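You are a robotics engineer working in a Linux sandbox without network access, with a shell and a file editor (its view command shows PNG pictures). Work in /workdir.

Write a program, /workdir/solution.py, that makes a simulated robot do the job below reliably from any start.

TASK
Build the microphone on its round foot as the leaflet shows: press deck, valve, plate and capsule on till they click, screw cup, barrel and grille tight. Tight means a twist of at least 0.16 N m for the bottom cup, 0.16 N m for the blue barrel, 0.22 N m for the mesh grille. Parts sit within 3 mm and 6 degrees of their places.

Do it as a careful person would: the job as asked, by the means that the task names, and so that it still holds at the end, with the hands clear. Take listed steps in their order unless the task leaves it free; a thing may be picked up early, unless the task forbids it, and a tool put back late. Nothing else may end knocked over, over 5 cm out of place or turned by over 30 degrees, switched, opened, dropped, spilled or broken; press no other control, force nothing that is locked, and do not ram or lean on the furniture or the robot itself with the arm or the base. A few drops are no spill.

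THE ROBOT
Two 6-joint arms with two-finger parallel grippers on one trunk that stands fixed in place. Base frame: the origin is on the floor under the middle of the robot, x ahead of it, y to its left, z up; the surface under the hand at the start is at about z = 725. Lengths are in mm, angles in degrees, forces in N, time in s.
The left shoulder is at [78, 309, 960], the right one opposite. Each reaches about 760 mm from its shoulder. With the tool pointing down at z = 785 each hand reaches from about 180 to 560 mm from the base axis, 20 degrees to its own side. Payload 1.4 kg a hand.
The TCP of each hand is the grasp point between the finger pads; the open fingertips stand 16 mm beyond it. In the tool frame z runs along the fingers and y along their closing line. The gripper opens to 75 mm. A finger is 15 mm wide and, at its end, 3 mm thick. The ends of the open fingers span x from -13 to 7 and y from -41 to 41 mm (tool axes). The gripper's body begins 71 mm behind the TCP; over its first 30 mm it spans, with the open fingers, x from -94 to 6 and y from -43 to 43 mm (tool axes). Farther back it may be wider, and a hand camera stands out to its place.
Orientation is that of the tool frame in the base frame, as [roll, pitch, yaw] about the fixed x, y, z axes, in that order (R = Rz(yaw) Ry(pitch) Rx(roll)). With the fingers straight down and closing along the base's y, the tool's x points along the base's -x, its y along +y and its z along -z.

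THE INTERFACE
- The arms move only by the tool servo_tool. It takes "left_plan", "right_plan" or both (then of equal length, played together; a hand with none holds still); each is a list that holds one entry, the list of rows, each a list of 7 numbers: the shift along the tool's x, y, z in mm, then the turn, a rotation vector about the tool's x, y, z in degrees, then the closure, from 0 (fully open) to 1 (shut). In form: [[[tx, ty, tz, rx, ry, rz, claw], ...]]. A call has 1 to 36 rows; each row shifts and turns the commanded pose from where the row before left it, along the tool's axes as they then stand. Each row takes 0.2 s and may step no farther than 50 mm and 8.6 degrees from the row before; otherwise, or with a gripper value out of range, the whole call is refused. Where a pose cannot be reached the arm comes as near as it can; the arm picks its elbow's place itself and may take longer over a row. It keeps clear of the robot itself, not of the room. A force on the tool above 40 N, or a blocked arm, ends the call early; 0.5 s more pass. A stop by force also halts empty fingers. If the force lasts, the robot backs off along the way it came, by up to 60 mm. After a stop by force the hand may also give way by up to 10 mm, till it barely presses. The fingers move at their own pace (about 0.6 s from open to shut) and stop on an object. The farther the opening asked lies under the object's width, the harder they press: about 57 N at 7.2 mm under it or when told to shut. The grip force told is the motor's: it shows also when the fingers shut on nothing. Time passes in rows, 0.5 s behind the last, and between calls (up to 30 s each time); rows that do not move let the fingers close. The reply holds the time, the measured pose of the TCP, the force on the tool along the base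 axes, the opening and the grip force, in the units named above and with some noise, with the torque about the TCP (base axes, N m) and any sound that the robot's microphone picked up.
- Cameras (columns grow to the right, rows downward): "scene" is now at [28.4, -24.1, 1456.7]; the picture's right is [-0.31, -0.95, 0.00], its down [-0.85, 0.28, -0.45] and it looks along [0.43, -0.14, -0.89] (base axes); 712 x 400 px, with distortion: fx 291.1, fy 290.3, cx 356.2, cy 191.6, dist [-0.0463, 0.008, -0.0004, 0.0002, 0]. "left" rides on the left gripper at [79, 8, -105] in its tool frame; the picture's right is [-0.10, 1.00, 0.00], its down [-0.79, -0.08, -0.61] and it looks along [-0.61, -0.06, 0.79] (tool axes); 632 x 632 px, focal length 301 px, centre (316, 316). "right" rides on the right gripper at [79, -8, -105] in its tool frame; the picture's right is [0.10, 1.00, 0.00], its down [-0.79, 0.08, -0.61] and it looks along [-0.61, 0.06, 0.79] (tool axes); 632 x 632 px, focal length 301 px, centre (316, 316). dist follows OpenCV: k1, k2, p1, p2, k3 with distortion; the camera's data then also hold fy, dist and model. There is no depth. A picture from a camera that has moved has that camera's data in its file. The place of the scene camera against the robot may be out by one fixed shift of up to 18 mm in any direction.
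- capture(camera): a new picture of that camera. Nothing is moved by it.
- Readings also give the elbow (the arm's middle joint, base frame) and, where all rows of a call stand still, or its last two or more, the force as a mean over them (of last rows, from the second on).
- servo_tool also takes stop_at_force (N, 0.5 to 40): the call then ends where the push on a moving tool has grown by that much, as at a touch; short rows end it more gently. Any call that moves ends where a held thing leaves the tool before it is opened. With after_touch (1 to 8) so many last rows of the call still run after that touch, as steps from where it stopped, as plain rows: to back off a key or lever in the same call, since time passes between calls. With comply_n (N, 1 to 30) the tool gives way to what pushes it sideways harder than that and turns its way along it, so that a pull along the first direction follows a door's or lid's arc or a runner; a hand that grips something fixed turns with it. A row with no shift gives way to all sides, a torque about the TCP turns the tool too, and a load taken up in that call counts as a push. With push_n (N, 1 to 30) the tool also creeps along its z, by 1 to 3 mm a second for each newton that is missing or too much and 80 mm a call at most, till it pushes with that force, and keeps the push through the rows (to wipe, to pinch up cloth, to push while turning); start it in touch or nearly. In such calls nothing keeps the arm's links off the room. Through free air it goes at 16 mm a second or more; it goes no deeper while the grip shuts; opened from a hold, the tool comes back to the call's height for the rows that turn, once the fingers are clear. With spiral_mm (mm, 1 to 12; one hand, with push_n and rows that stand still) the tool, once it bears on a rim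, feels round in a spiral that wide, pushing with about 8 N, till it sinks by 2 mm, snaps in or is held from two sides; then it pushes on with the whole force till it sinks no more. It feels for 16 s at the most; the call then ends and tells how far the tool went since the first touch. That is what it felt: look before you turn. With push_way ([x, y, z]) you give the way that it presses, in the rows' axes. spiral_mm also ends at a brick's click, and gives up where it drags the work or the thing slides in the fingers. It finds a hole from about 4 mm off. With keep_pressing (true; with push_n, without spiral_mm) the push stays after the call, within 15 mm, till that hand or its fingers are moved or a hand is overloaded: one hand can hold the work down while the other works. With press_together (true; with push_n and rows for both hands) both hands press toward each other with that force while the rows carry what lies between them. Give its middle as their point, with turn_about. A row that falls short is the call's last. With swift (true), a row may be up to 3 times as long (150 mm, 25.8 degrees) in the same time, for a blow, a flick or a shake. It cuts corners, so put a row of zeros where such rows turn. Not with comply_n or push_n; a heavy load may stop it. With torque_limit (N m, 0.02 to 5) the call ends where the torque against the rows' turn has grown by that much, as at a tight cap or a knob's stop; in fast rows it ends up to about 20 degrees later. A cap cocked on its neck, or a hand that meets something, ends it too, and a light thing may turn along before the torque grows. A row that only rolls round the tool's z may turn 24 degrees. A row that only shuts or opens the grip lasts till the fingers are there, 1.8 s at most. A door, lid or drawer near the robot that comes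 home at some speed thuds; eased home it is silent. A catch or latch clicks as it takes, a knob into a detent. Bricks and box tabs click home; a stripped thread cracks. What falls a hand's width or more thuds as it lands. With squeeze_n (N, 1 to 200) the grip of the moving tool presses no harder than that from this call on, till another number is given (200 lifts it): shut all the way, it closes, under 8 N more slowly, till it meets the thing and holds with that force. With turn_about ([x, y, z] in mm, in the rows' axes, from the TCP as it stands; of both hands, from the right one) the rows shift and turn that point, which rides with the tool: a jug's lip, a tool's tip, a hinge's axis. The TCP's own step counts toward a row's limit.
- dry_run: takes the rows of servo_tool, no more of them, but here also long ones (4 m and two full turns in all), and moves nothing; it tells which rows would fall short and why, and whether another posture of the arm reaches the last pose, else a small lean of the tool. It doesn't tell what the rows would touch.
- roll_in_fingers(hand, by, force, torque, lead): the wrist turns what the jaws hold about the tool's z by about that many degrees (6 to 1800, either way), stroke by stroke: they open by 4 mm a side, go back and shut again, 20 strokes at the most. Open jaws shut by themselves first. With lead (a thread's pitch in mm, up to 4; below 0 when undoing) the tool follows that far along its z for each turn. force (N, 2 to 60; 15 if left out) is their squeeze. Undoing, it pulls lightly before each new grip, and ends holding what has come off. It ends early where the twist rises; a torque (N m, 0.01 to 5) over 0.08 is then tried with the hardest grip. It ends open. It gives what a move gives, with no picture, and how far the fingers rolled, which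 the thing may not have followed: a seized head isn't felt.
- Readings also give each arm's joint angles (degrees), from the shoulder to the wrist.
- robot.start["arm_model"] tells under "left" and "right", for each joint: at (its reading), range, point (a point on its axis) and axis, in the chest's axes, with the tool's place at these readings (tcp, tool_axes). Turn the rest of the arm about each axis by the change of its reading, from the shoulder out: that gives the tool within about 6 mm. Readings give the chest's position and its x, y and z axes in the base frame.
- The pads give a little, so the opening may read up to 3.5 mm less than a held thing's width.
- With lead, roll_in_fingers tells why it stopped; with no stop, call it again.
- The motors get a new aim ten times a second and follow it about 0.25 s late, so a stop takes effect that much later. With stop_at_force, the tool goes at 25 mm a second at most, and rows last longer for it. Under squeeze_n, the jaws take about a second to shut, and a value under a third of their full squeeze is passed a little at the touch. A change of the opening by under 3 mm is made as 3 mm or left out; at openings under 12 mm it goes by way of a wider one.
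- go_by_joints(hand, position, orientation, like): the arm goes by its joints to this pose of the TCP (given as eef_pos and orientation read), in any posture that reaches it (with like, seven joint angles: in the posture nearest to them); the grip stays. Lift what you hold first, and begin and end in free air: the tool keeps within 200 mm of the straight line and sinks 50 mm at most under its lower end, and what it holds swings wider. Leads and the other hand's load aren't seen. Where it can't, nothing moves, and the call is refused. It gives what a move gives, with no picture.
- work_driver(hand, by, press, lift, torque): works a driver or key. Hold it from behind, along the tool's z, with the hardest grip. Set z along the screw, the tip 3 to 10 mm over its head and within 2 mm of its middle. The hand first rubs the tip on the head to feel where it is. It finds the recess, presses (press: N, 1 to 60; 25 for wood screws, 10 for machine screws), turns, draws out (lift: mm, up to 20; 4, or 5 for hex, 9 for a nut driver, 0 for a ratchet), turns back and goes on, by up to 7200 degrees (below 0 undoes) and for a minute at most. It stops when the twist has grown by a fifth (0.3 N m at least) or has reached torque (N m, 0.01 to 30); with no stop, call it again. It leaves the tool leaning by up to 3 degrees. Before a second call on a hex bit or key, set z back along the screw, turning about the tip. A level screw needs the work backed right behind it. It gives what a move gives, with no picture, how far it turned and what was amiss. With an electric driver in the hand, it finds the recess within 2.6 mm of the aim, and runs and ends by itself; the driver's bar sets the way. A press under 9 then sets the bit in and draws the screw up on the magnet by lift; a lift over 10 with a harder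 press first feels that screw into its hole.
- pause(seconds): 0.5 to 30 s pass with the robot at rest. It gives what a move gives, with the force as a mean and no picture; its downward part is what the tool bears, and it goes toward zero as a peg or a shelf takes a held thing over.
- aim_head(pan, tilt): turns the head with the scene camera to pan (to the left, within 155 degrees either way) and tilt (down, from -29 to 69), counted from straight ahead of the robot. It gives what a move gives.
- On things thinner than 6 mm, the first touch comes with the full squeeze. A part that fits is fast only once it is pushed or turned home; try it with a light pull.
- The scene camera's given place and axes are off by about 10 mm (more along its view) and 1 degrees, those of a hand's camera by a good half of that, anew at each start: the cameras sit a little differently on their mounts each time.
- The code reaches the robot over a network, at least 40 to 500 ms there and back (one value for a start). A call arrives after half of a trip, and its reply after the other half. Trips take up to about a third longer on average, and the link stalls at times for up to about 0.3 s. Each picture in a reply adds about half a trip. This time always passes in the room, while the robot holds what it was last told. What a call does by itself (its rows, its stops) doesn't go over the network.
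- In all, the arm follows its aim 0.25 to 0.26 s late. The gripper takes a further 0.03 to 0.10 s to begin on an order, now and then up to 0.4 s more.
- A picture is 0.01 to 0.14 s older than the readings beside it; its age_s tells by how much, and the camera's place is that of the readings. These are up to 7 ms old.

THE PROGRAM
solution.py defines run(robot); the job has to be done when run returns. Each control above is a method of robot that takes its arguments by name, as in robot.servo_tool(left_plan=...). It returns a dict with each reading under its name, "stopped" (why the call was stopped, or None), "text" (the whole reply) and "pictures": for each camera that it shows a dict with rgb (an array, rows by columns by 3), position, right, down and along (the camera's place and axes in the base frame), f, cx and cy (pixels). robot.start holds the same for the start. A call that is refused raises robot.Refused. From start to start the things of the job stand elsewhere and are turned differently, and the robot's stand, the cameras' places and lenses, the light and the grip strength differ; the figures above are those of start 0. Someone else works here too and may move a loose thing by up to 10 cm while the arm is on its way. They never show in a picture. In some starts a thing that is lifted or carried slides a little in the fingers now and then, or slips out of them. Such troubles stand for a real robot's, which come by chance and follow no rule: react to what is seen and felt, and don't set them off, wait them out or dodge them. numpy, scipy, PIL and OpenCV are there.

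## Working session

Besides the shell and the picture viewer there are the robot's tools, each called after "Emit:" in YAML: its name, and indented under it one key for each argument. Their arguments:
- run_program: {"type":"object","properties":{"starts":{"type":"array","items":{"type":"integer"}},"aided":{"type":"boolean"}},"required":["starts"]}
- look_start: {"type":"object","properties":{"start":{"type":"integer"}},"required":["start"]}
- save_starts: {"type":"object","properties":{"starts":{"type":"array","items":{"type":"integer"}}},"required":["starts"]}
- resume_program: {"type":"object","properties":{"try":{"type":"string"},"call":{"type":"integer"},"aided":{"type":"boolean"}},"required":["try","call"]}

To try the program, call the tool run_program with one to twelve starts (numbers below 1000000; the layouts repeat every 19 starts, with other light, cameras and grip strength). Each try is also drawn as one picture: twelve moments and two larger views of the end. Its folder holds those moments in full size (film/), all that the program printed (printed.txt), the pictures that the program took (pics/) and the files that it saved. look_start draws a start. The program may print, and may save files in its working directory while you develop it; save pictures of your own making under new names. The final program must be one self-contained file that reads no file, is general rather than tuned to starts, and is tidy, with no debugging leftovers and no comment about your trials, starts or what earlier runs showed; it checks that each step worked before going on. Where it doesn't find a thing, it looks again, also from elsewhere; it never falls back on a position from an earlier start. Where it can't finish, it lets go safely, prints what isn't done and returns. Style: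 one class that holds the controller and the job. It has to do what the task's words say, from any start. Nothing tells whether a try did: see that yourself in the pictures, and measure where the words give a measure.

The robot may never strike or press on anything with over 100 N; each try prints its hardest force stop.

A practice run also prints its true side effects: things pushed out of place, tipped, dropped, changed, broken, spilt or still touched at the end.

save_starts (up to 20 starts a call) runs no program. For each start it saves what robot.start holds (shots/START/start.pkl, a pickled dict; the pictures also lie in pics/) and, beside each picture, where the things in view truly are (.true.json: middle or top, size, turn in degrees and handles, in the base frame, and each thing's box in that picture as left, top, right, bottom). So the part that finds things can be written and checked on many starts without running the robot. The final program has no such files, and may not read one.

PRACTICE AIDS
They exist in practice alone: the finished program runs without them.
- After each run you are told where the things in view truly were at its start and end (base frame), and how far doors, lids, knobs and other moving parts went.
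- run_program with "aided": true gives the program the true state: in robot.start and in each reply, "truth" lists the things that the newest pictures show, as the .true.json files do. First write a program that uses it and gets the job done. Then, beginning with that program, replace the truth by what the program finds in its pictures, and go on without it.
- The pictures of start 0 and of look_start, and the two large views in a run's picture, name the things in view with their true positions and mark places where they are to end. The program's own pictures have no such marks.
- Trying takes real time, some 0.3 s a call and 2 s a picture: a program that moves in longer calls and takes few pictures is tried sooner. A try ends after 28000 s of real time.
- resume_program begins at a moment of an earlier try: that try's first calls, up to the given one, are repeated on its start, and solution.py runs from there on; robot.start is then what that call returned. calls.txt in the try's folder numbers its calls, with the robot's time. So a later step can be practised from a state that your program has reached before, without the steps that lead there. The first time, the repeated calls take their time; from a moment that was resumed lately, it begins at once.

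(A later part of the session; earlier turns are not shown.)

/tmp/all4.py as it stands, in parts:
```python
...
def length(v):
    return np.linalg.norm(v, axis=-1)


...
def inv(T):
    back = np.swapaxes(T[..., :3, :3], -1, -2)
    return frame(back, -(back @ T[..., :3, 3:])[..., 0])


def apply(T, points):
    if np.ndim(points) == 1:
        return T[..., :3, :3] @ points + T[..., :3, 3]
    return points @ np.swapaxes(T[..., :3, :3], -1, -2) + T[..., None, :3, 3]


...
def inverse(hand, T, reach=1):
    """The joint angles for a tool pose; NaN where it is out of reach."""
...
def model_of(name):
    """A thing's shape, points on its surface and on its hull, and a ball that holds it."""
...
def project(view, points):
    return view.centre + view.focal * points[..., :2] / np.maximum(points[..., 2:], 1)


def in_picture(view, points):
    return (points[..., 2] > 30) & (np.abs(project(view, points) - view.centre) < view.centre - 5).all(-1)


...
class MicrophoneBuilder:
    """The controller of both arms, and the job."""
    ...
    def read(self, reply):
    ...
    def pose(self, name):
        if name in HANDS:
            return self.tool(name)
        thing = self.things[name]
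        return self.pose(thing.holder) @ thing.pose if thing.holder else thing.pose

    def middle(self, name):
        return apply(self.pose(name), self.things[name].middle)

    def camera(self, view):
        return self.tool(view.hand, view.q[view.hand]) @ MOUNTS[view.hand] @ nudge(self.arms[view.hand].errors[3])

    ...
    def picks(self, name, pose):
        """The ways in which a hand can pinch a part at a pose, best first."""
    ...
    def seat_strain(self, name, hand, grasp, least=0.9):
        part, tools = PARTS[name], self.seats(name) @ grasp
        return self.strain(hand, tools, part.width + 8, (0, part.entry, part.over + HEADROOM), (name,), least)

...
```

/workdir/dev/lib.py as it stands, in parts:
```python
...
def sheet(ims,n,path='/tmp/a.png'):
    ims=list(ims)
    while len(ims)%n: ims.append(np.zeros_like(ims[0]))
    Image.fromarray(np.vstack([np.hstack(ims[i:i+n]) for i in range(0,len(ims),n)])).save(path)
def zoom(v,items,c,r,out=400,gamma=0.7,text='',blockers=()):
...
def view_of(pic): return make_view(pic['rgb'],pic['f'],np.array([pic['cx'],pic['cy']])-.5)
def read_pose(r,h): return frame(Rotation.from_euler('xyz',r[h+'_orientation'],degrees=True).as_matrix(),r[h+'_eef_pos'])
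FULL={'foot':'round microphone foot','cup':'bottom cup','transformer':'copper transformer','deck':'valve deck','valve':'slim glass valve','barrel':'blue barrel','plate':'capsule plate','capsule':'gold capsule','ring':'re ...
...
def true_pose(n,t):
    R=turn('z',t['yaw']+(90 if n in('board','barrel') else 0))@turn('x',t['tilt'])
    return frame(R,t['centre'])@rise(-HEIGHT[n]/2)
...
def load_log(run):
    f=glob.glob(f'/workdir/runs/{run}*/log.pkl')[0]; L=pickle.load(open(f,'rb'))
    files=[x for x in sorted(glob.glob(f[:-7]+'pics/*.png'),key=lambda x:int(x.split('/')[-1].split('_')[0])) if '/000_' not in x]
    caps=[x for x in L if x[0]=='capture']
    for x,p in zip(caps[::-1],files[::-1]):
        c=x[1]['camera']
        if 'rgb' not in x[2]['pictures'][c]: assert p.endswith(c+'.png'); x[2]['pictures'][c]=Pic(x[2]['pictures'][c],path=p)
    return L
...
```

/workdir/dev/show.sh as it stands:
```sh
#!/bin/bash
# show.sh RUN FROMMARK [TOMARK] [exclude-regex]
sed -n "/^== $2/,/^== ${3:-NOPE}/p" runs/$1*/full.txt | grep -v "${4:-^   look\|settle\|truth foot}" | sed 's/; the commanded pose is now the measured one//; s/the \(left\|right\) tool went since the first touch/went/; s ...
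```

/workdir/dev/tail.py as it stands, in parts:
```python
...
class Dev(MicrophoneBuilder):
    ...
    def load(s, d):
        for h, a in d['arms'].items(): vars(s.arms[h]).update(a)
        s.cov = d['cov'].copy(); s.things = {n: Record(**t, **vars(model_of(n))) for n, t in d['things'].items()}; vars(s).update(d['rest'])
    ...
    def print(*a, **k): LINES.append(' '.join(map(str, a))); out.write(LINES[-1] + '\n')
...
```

```bash
cd /workdir; cat > /tmp/p1.py <<'E'
exec(open('/workdir/dev/lib.py').read())
def from_mark(run,mark):
    st=pickle.load(open(f'/workdir/runs/{run}/marks.pkl','rb'))[mark]
    b=MicrophoneBuilder.__new__(MicrophoneBuilder); b.arms={h:Record(**a) for h,a in st['arms'].items()}
    b.cov=st['cov'].copy(); b.things={n:Record(**t,**vars(model_of(n))) for n,t in st['things'].items()}; vars(b).update(st['rest']); return b,st['truth']
if __name__=='__main__':
  for s in (64,74):
    b,T=from_mark(f'021_start{s}','deck_done')
    P=b.pose('valve'); print(s,'valve',b.middle('valve'),'axis',P[:3,2],T[FULL['valve']]['centre'],T[FULL['valve']]['tilt'],'stand',b.middle('stand'),b.things['stand'].lost)
    print({n:int(length(b.middle(n)-b.middle('valve'))) for n in b.things})
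    pk=b.picks('valve',P); print(len(pk),[(p.hand[0],int(p.kind[1]),p.slant,int(p.cost)) for p in pk[:12]])
    for p in pk[:3]: print(b.seat_strain('valve',p.hand,p.grasp).min())
E
OMP_NUM_THREADS=1 python /tmp/p1.py
```

```text
64 valve [424.48  76.2  745.75] axis [ 0.44 -0.9   0.01] [424.0, 85.0, 746.0] 90 stand [404.09  50.33 741.56] False
{'board': 152, 'foot': 185, 'ring': 395, 'windscreen': 384, 'card': 117, 'transformer': 191, 'capsule': 290, 'barrel': 163, 'plate': 309, 'rack': 115, 'cup': 188, 'deck': 195, 'grille': 335, 'valve': 0, 'stand': 33}
0 []
74 valve [ 416.88 -411.38  735.01] axis [0.98 0.06 0.2 ] [399.0, 80.0, 746.0] 90 stand [404.5   45.85 740.78] False
{'board': 383, 'foot': 405, 'ring': 222, 'windscreen': 101, 'card': 600, 'transformer': 410, 'capsule': 223, 'barrel': 684, 'plate': 670, 'rack': 212, 'cup': 407, 'deck': 412, 'grille': 192, 'valve': 0, 'stand': 457}
0 []
```

```bash
cd /workdir; grep -h "found" runs/021_start*/full.txt | grep foot | cut -c1-200; cat dev/resurvey.py; cat > /tmp/v2.py <<'E'
exec(open('/workdir/dev/lib.py').read())
exec(open('/tmp/p1.py').read().split("if __name__")[0])
ims=[]
for s in (74,64):
    L=load_log(f'021_start{s}'); b,T=from_mark(f'021_start{s}','surveyed')
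    c=apply(b.pose('board')@inv(true_pose('board',T[FULL['board']])),np.array(T[FULL['valve']]['centre']))
    V=[]
    for i,(n,k,o,st) in enumerate(L[:30]):
        if n=='capture':
            v=view_of(o['pictures'][k['camera']]); v.hand=k['camera']; v.q={h:a['q'] for h,a in st['arms'].items()}
            p=apply(inv(b.camera(v)),c)
            if in_picture(v,p): V.append((length(p),i,v,p))
    for d,i,v,p in sorted(V,key=lambda x:x[0])[:4]: ims.append(zoom(v,[],project(v,p),55*v.focal/p[2],380,text=f'{s} {i} {d:.0f}'))
sheet(ims,4)
E
OMP_NUM_THREADS=1 python /tmp/v2.py
```

```text
   found foot42 ring34 wind47 card25 tran50 caps29 barr31 plat33 rack23 cup34 deck36 gril26 E10 valv31 stan46
   found foot33 ring33 wind31 card30 tran36 caps31 barr28 plat40 rack23! cup36 deck39 gril30 valv30 stan38
   found foot41 ring34 wind36 card26 tran44 caps32 barr27 plat42 rack33 cup34 deck37 gril24 valv32 stan43
   found foot44 ring35 wind49 card29 tran36 caps33 barr31 plat37 rack23 cup32 deck38 gril26 valv29 stan47
   found foot40 ring35 wind41 card27 tran40 caps20 barr36 plat44 rack33 cup31 deck39 gril27 valv34 stan37
   found foot42 ring33 wind43 card26 tran44 caps36 barr34 plat44 rack25 cup35 deck39 gril26 E14 valv30 stan46
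   found foot44 ring32 wind49 card24 tran41 caps32 barr35 plat43 rack27 cup36 deck38 gril30 E13 valv32 stan47
   found foot43 ring33 wind43 card25 tran44 caps33 barr33 plat46 rack31 cup34 deck36 gril33 valv30 stan47
   found foot44 ring34 wind49 card28 tran32 caps27 barr36 plat43 rack23 cup35 deck34 gril27 valv27 stan49
   found foot42 ring33 wind42 card27 tran44 caps36 barr27 plat42 rack26 cup34 deck34 gril26 valv26 E490 stan44
exec(open('/workdir/dev/lib.py').read())
import resource
def resurvey(run,cls=MicrophoneBuilder):
    L=load_log(run)
    class R: start=L[0][2]
    b=cls(R); views=[]; T={}
    for n,k,o,st in L[1:]:
        for t in o.get('truth',[]): T[t['name']]=t
        if n=='capture': views.append(b.view_of(k['camera'],o['pictures'][k['camera']]))
        else: b.read(o)
        if len(views)==12: break
    del L
    t0=time.process_time()
    for hand in HANDS: b.find_fingers([v for v in views if v.hand==hand][1::3])
    assert b.find_board(views); out=[]
    for name in LOOKS: r=b.find(name,views); out.append((name,r,b.last_score))
    off=true_pose('board',T[FULL['board']])@inv(b.pose('board')) if FULL['board'] in T else np.eye(4)
    print(run,' '.join(f"{n[:4]}{s*100:.0f}{'' if r else '!'}"+(f"/{length(apply(off,b.middle(n))-T[FULL[n]]['centre']):.0f}" if FULL.get(n) in T else '') for n,r,s in out),'cpu %.0f'%(time.process_time()-t0),flush=True)
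    return b,views,T
if __name__=='__main__':
    for run in sys.argv[1:]: resurvey(run)
```

View /tmp/a.png

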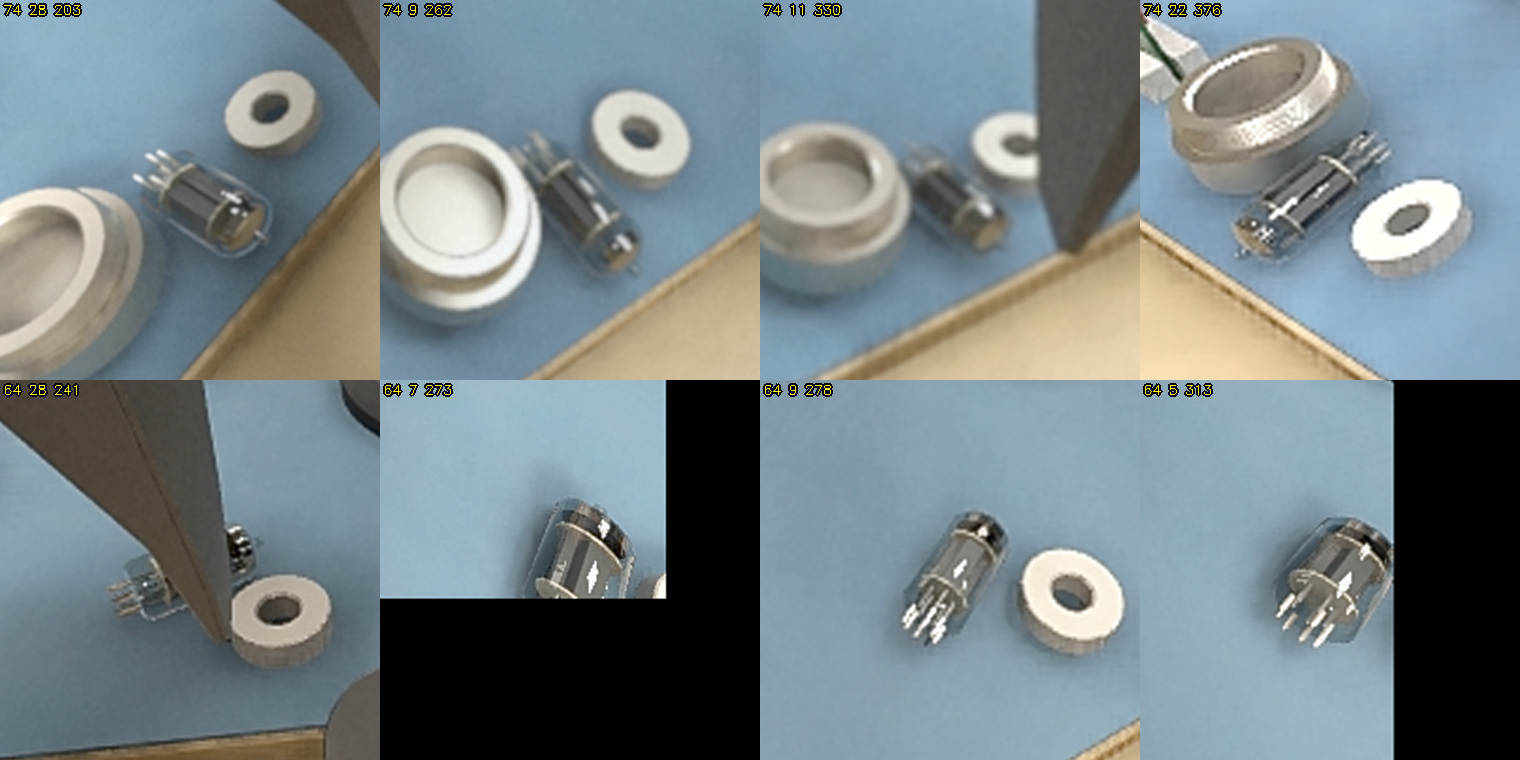

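```bash
cd /workdir; cat > /tmp/r1.py <<'E'
exec(open('/workdir/dev/lib.py').read())
import re
for s in (58,59,64,67,68,70,71,72,73,74):
    L=pickle.load(open(f'/workdir/runs/021_start{s}/log.pkl','rb')); c=0
    for i,(n,k,o,st) in enumerate(L[1:],1):
        if n=='servo_tool' and ('out of reach' in o['text'] or (o['stopped'] and 'torque' not in o['stopped'] and 'left the tool' not in o['stopped'])):
            c+=1
            if c<4:
                h='left' if 'left_plan' in k else 'right'; m1=inverse(h,read_pose(o,h),reach=np.inf)
                print(s,i,h,len(k[h+'_plan'][0]),st['arms'][h]['held'],st['arms'][h]['load'],m1.round(0),(o['stopped'] or '')[:130],[l[:330] for l in o['text'].split('\n') if 'out of reach' in l])
    print(s,c)
E
OMP_NUM_THREADS=1 python /tmp/r1.py;  W=170 dev/show.sh 021_start58 barrel_in barrel_done '^   look\|truth\|watch\|settle\|grip' | grep "stroke\|twist 9\|! " | head -24
```

```text
58 0
59 62 left 1 None 0 [  4.  20.  59.  -6. -24.  43.] stopped in row 1 (left hand): the force on the tool passed its limit at 40 N (the readings are from after the stop); the commanded []
59 349 left 1 plate -34 [-54.  32. -10.  62.  -3.  -0.]  ['left hand out of reach, approached as far as the arm can: row 1 (row 1: the arm would meet the other arm; short by 8.0 mm and 1.0 degrees)']
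59 351 left 1 None 0 [-53.  33.  -9.  61.  -3.   0.] stopped in row 1 (left hand): the force on the tool passed its limit at 40 N (the readings are from after the stop); the commanded []
59 3
64 115 left 20 cup -4 [-65.  40.   4.  40.  -0.  65.]  ["left hand out of reach, approached as far as the arm can: row 14 (row 14: the arm would meet the robot's body; short by 1.0 mm and 7.0 degrees)"]
64 207 left 17 cup -4 [-65.  40.   5.  40.   0.  64.]  ["left hand out of reach, approached as far as the arm can: row 11 (row 11: the arm would meet the robot's body; short by 1.0 mm and 7.0 degrees)"]
64 225 left 10 cup -4 [-65.  41.   2.  41.   1.  54.] stopped in row 4 (left hand): the torque grew by the amount asked; the commanded pose is now the measured one ["left hand out of reach, approached as far as the arm can: row 4 (row 4: the arm would meet the robot's body; short by 1.0 mm and 7.0 degrees)"]
64 6
67 88 left 17 cup -4 [-63.  37.  10.  43.  -0.  62.]  ["left hand out of reach, approached as far as the arm can: row 11 (row 11: the arm would meet the robot's body; short by 1.0 mm and 7.0 degrees)"]
67 259 left 14 cup -4 [-62.  38.   9.  43.  -1.  52.] stopped in row 7 (left hand): the torque grew by the amount asked; the commanded pose is now the measured one ["left hand out of reach, approached as far as the arm can: row 7 (row 7: the arm would meet the robot's body; short by 0.0 mm and 4.0 degrees)"]
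67 334 left 16 cup -4 [-63.  37.  11.  42.  -1.  61.]  ["left hand out of reach, approached as far as the arm can: row 9 (row 9: the arm would meet the robot's body; short by 0.0 mm and 3.0 degrees)"]
67 4
68 0
70 448 left 2 cup -14 [-63.  41.   5.  43.   2.  70.]  ["left hand out of reach, approached as far as the arm can: row 2 (row 2: the arm would meet the robot's body; short by 7.0 mm and 1.0 degrees)"]
70 457 left 2 cup -4 [-64.  41.   5.  44.   2.  78.]  ["left hand out of reach, approached as far as the arm can: row 1 (row 1: the arm would meet the robot's body; short by 9.0 mm and 2.0 degrees)"]
70 458 left 6 cup -4 [-64.  41.   5.  44.   2.  78.]  ["left hand out of reach, approached as far as the arm can: row 1 (row 1: the arm would meet the robot's body; short by 5.0 mm and 3.0 degrees)"]
70 3
71 180 left 16 cup -4 [-64.  40.   5.  43.  -1.  62.]  ["left hand out of reach, approached as far as the arm can: row 10 (row 10: the arm would meet the robot's body; short by 1.0 mm and 7.0 degrees)"]
71 270 left 17 cup -4 [-64.  40.   5.  44.  -1.  62.]  ["left hand out of reach, approached as far as the arm can: row 10 (row 10: the arm would meet the robot's body; short by 0.0 mm and 5.0 degrees)"]
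71 2
72 0
73 71 left 19 cup -4 [-64.  39.   7.  43.   1.  71.]  ["left hand out of reach, approached as far as the arm can: row 14 (row 14: the arm would meet the robot's body; short by 1.0 mm and 7.0 degrees)"]
73 238 left 18 cup -4 [-64.  39.   7.  43.   0.  70.]  ["left hand out of reach, approached as far as the arm can: row 12 (row 12: the arm would meet the robot's body; short by 1.0 mm and 3.0 degrees)"]
73 366 left 16 cup -4 [-63.  39.   7.  43.   0.  71.]  ["left hand out of reach, approached as far as the arm can: row 11 (row 11: the arm would meet the robot's body; short by 1.0 mm and 4.0 degrees)"]
73 4
74 0
 rel stroke 2 lag 0.1 barrel [-1.23 -0.7 2.39] tilt [-0.6 -0.33] t 1385.9 F [ 2.6 -4.3 6. ] [0.15, 0.28, 0.06] w 46.0
 rel stroke 3 lag -0.4 barrel [-0.35 0.17 4.72] tilt [-0.45 -0. ] t 1396.8 F [-3.4 5. 6.1] [-0.3, -0.35, 0.07] w 46.2
 rel stroke 2 lag -0.0 barrel [-1.36 0.33 2.85] tilt [-0.06 -0.06] t 1406.4 F [-2.3 3.2 6.5] [-0.02, -0.14, 0.08] w 46.2
 rel stroke 2 lag -0.4 barrel [-0.5 0.24 1.37] tilt [-0.59 -0.27] t 1417.9 F [-3.7 4.4 5.7] [-0.24, -0.04, 0.06] w 46.2
 rel stroke 2 lag 0.0 barrel [-1.13 -0.47 2.71] tilt [-0. 0.03] t 1426.4 F [-2.9 2.9 5.5] [0.09, -0.02, 0.1] w 46.0
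 rel stroke 3 lag -0.6 barrel [-0.25 1.42 5.5 ] tilt [-0.27 -0.31] t 1437.5 F [-4.3 4.4 7. ] [-0.37, -0.34, 0.09] w 45.8
 rel stroke 149 lag 0.9 barrel [3.46 1.9 1.43] tilt [ 0.31 -0.15] t 1453.2 F [ 0.6 -3.4 5.7] [-0.2, -0.28, 0.05] w 45.8
 rel stroke 149 lag 1.0 barrel [2.94 1.88 2.33] tilt [ 0.37 -0.25] t 1472.1 F [ 0.1 -4.6 6.5] [0.0, -0.13, 0.09] w 45.8
 rel stroke 149 lag 1.1 barrel [3.12 1.84 1.86] tilt [ 0.32 -0.27] t 1491.2 F [ 0.7 -4.1 5.3] [-0.13, -0.26, 0.07] w 46.2
 rel stroke 149 lag 0.8 barrel [3.57 2.24 0.21] tilt [ 0.26 -0.52] t 1510.7 F [ 0. -4.5 5.7] [-0.03, -0.24, 0.08] w 45.8
 rel stroke 149 lag 0.8 barrel [ 3. 1.05 -0.26] tilt [0.56 0.19] t 1528.5 F [ 1.2 -4.4 4.8] [0.04, -0.04, 0.09] w 45.8
 rel stroke 149 lag 1.1 barrel [ 3.6 2.24 -0.5 ] tilt [ 0.37 -0.31] t 1548.1 F [ 0.8 -3.9 5.7] [-0.05, -0.32, 0.07] w 46.0
 rel stroke 149 lag 1.1 barrel [ 3.73 2.1 -0.39] tilt [ 0.34 -0.32] t 1568.0 F [-0.1 -3.9 5.3] [-0.05, -0.3, 0.08] w 46.2
 ! 1035 servo_tool 1586.5 {'row14': 'the torque grew by the amount asked'}
 rel stroke 80 lag 0.0 barrel [ 0.51 1.36 -0.49] tilt [-0.17 -1.4 ] t 1586.5 F [ 1.4 -1.3 1.6] [0.03, -0.03, -0.22] w 46.2
```

```bash
cd /workdir; wc -l src/*; cat src/n_move*
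```

```text
   212 src/a_geo.py
   111 src/b_solid.py
   128 src/c_parts.py
   151 src/d_vision.py
    88 src/e_search.py
   247 src/m_est.py
   118 src/m_find.py
   204 src/n_move.py
   119 src/o_plan.py
   365 src/p_hand.py
   165 src/r_job.py
     4 src/z_run.py
  1912 total
    # ------------------------------------------------------------ keeping clear

    def balls(self, hand, q, width):
        """The middles and radii of balls that cover the arm; the fingers' come first."""
        frames = [self.base(hand) @ T for T in link_frames(hand, q + self.bent(hand, q))]
        finger = FINGER_BALLS + [0, width / 2, 0, 0]
        local = np.vstack([finger, finger * [1, -1, 1, 1], HAND_BALLS])
        middles = [apply(frames[-1], local[:, :3])] + [apply(frames[k], np.array([p])) for k, p, _ in ARM_BALLS]
        return np.concatenate(middles, -2), np.r_[local[:, 3], [radius for _, _, radius in ARM_BALLS]]

    def room_at(self, points, skip=(), limit=85):
        """The distance of points from the table, its surroundings and all things that aren't held."""
        room = np.minimum(points[..., 2] - TABLE_Z, shape_distance(SURROUNDINGS, points, limit))
        low, high = points.reshape(-1, 3).min(0), points.reshape(-1, 3).max(0)
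        for name, thing in self.things.items():
            if name in skip or thing.holder in HANDS or thing.lost:
                continue
            middle = self.middle(name)
            if length(middle - middle.clip(low, high)) < limit + thing.radius:
                distance = shape_distance(thing.shape, apply(inv(self.pose(name)), points), limit)
                room = np.minimum(room, distance - 1.5 * (name != "board"))
        return room

    def clearance(self, hand, q, width, skip=(), carried=None):
        """How far the arm, and points that ride on the tool, are from all obstacles at each posture."""
        room, reachable = np.full(q.shape[:-1], -50.0), joint_room(q) > 3
        if reachable.any():
            middles, radii = self.balls(hand, q[reachable], width)
            if carried is not None:
                middles = np.concatenate([middles, apply(self.tool(hand, q[reachable]), carried)], -2)
                radii = np.r_[radii, np.zeros(len(carried))]
            room[reachable] = np.minimum((self.room_at(middles, skip) - radii).min(-1), 30)
        return room

    def apart(self, hand, q, other_q):
        """How near the arm comes to the other arm, at each of its postures."""
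        own, own_radii = self.balls(hand, q, 75)
        other, other_radii = self.balls(OTHER[hand], other_q, 75)
        distances = length(own[..., None, :] - other.reshape(-1, 3)) - own_radii[:, None]
        return (distances - np.resize(other_radii, distances.shape[-1])).min((-1, -2))

    def route(self, hand, goal, width):
        """A short path of postures to the goal; it goes round the other arm only while that holds something."""
        arm, other = self.arms[hand], self.arms[OTHER[hand]]
        carried = apply(self.things[arm.held].pose, self.things[arm.held].skin) if arm.held else None
        random = np.random.default_rng(0)
        choices = [np.array([arm.q, goal])]
        for k in range(480):
            vias = arm.q + np.outer([[0.5], [0, 1], [0.2, 0.8]][k % 3], goal - arm.q)
            lift = (REST[hand] - vias) * [0, 1, 1, 1, 0.5, 0] if k % 2 else np.array([0, -35, 7, 18, 0, 0])
            vias += lift * random.random((len(vias), 1)) + random.normal(0, 18 * random.random(), vias.shape) * [1, 1, 1.2, 1.5, 0.5, 1]
            choices.append(np.array([arm.q, *np.clip(vias, LIMITS[0] + 6, LIMITS[1] - 6), goal]))
        choices.sort(key=lambda corners: length(np.diff(corners, axis=0) * [1, 1, 1, 0.7, 0.5, 0.3]).sum())
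        best, best_margin = None, -np.inf
        for corners in choices:
            path = fill(corners, 3)
            room = self.clearance(hand, path, width, carried=carried)
            if other.held:
                room = np.minimum(room, self.apart(hand, path, other.q) - ARMS_APART + 22)
            gone = np.cumsum(np.r_[0, length(np.diff(self.tool(hand, path)[:, :3, 3], axis=0))])
            wanted = np.minimum(np.minimum(room[0] + gone / 6, room[-1] + (gone[-1] - gone) / 6) - 2, 22)
            if (room - wanted).min() > best_margin:
                best, best_margin = path, (room - wanted).min()
            if best_margin >= 0:
                break
        if best_margin < -8:
            raise RuntimeError(f"the {hand} hand finds no clear way")
        return best

    # ------------------------------------------------------------ moving

    def send(self, hand, aims, still=0, **options):
        """Leads the commanded pose through joint aims; False if the robot stopped or fell short."""
        arm, rows = self.arms[hand], []
        poses = forward(hand, np.vstack([arm.aim, *aims]))
        for start, end in zip(poses, poses[1:]):
            step = gap(start, end) / [1, 1, 1, RAD, RAD, RAD]
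            n = int(max(length(step[:3]) / 49.5, length(step[3:]) / 8.5)) + 1
            rows += [[*(step.reshape(2, 3) @ T[:3, :3] / n).ravel().tolist(), arm.closure]
                     for T in blend(start, end, np.arange(n) / n)]
        rows += [[0, 0, 0, 0, 0, 0, arm.closure]] * still
        arm.aim = aims[-1] if len(aims) else arm.aim
        for k in range(0, len(rows), 36):
            self.read(self.robot.servo_tool(**{hand + "_plan": [rows[k:k + 36]]}, **options))
            halted = bool(self.reply["stopped"]) or "out of reach" in self.reply["text"]
            if halted:
                arm.aim, arm.way, arm.in_step = arm.motors, np.zeros(6), False
            if arm.held and arm.width < 0.5 * arm.held_width - 0.2:
                name, arm.held, arm.load = arm.held, None, 0
                self.lose(name, "has slipped out of the fingers")
            if halted:
                return False
        return True

    def get_in_step(self, hand):
        """Rows only change the commanded pose, so after a stop it is set outright, in free air."""
        arm = self.arms[hand]
        aim = arm.q + self.lead(hand, arm.q, np.zeros(6))
        T = forward(hand, aim)
        angles = Rotation.from_matrix(T[:3, :3]).as_euler("xyz", degrees=True)
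        try:
            self.read(self.robot.go_by_joints(hand=hand, position=T[:3, 3].tolist(), orientation=angles.tolist(),
                                              like=self.reply[hand + "_joint angles"]))
        except self.robot.Refused:
            return
        arm.aim, arm.way, arm.in_step = aim, np.zeros(6), True

    def lead(self, hand, q, way):
        """How far the aim has to lead the soft joints to bear the load and to keep them sliding a way."""
        arm = self.arms[hand]
        bearing = joint_torques(hand, q, arm.load_point, UP * arm.load) / STIFFNESS
        friction = FRICTION + 0.13 * np.abs(bearing) * (arm.load > 0)
        return bearing + friction * way + np.eye(6)[1] * (0.013 * max(q[1], 0) * way[1] - 0.28)

    def follow(self, hand, path, still=0, smoothly=True, loads=None, **options):
        """Moves along postures; smoothly keeps what the aims stand off their usual lead at the start."""
        arm, aims, last = self.arms[hand], [], self.arms[hand].q
        bias = (arm.aim - arm.q - self.lead(hand, arm.q, arm.way)).clip(-0.4, 0.4) * smoothly
        for k, q in enumerate(path):
            moves = np.abs(q - last) > 0.1
            arm.way, last = np.where(moves, np.sign(q - last), arm.way), np.where(moves, q, last)
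            arm.load, bias = arm.load if loads is None else loads[k], bias * np.where(moves, 0.5, 1)
            aims.append(q + bias + self.lead(hand, q, arm.way))
            arm.q = np.where(np.abs(q - path[-1]) > 0.7, q, arm.q)
        return self.send(hand, aims, still, **options)

    def make_way(self, hand, path):
        """Sends the other arm to its rest if it stands in the way."""
        other = OTHER[hand]
        if not self.arms[other].held and self.apart(hand, path[::2], self.arms[other].q).min() < ARMS_APART:
            self.follow(other, paced(other, self.route(other, REST[other], self.arms[other].width), 45))

    def travel(self, hand, goal, opening=None):
        """Goes to a posture through free air, with the other arm out of the way."""
        arm = self.arms[hand]
        for _ in range(2):
            if not arm.in_step:
                self.get_in_step(hand)
            path = self.route(hand, goal, max(arm.width, opening or 0))
            self.make_way(hand, path)
            if opening is not None:
                arm.closure = 1 - opening / 75
            if self.follow(hand, paced(hand, path, 45), still=2, smoothly=False):
                return True
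            self.line(hand, rise(25) @ self.tool(hand))
        raise RuntimeError(f"the {hand} hand is held up on its way")

    def line(self, hand, T, step=20, still=2, **options):
        """Moves the tool straight to a pose, in rows of about a step."""
        start = self.tool(hand)
        n = int(max(length(gap(start, T)[:3]) / 5, length(gap(start, T)[3:]) / RAD / 2)) + 2
        path = self.joints_for(hand, blend(start, T, np.linspace(0, 1, n)))
        path = path[np.minimum.accumulate(joint_room(path)) > 1]
        return len(path) > 1 and self.follow(hand, paced(hand, path, step), still, **options)

    def step_joints(self, hand, steps):
        """Turns some joints a little; the others stay stuck in their friction."""
        arm = self.arms[hand]
        way = np.where(steps != 0, np.sign(steps), arm.way)
        slack, arm.way = 0.9 * (self.lead(hand, arm.q, way) - self.lead(hand, arm.q, arm.way)), way
        return self.send(hand, [arm.aim + slack + steps], still=2)

    def corrections(self, hand, T, point, dipping):
        """The joint steps toward a pose, sparing the jerky joints, and how far off the point is without them.

        When dipping, the shoulder's step is still to come, and what it will make good isn't counted."""
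        here = self.tool(hand)
        about = adjoint(frame(p=-apply(here, point)))
        weights = np.r_[1, 1, 1 if dipping else 0.7, 1.1 / RAD, 1.1 / RAD, 0.8 / RAD]
        slopes = weights[:, None] * (about @ twists(hand, self.arms[hand].q).T * RAD)
        miss = weights * np.r_[apply(T - here, point), gap(here, T)[3:]]
        options = []
        for used in np.ndindex(2, 2, 2):
            used = np.r_[used, 1, 1, 1] + np.eye(6)[1] * dipping > 0
            steps = np.linalg.lstsq(slopes * used, miss, rcond=1e-3)[0] * used
            options.append((length(miss - slopes @ steps) ** 2 + JERKINESS ** 2 @ used, steps))
        steps = min(options, key=lambda option: option[0])[1]
        left = miss - slopes[:, 1] * steps[1] * dipping
        return steps, max(length(left[:3]), length(left[3:]) / 2.5)

    def settle(self, hand, T, within, point=np.zeros(3), tries=6, dipping=False):
        """Brings a point of the tool to where it would be at the pose, unless it is blocked; gives the steps left."""
        arm = self.arms[hand]
        for k in range(tries + 1):
            steps, miss = self.corrections(hand, T, point, dipping)
            blocked = np.abs(arm.aim - arm.motors - self.lead(hand, arm.q, arm.way)).max() > 2.5
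            if k == tries or miss < within * (1 + k / 8) or blocked:
                return steps
            steps[1] *= not dipping
            self.step_joints(hand, 0.9 * steps.clip(-3, 3) * (np.abs(steps) > [0.1, 0.1, 0.1, 0.07, 0.1, 0.5]))

    def dip(self, hand, T, point, beyond):
        """Lines up from just above a pose, then comes down on it by the shoulder alone, which keeps the line."""
        arm, reach = self.arms[hand], length((T[:3, 3] - SHOULDERS[hand])[:2])
        step = max(self.settle(hand, T, 0.45, point, 8, dipping=True)[1] + beyond / reach / RAD, 0.1)
        arm.way = np.eye(6)[1]
        start = arm.motors + self.lead(hand, arm.q, arm.way)
        self.send(hand, start + np.outer([0, 0.4, 0.7, 1], arm.way * step), still=2)

    def grip(self, hand, opening, squeeze=200):
        self.arms[hand].closure = float(np.clip(1 - opening / 75, 0, 1))
        self.send(hand, [], still=1, squeeze_n=squeeze)
        return self.arms[hand].width
```

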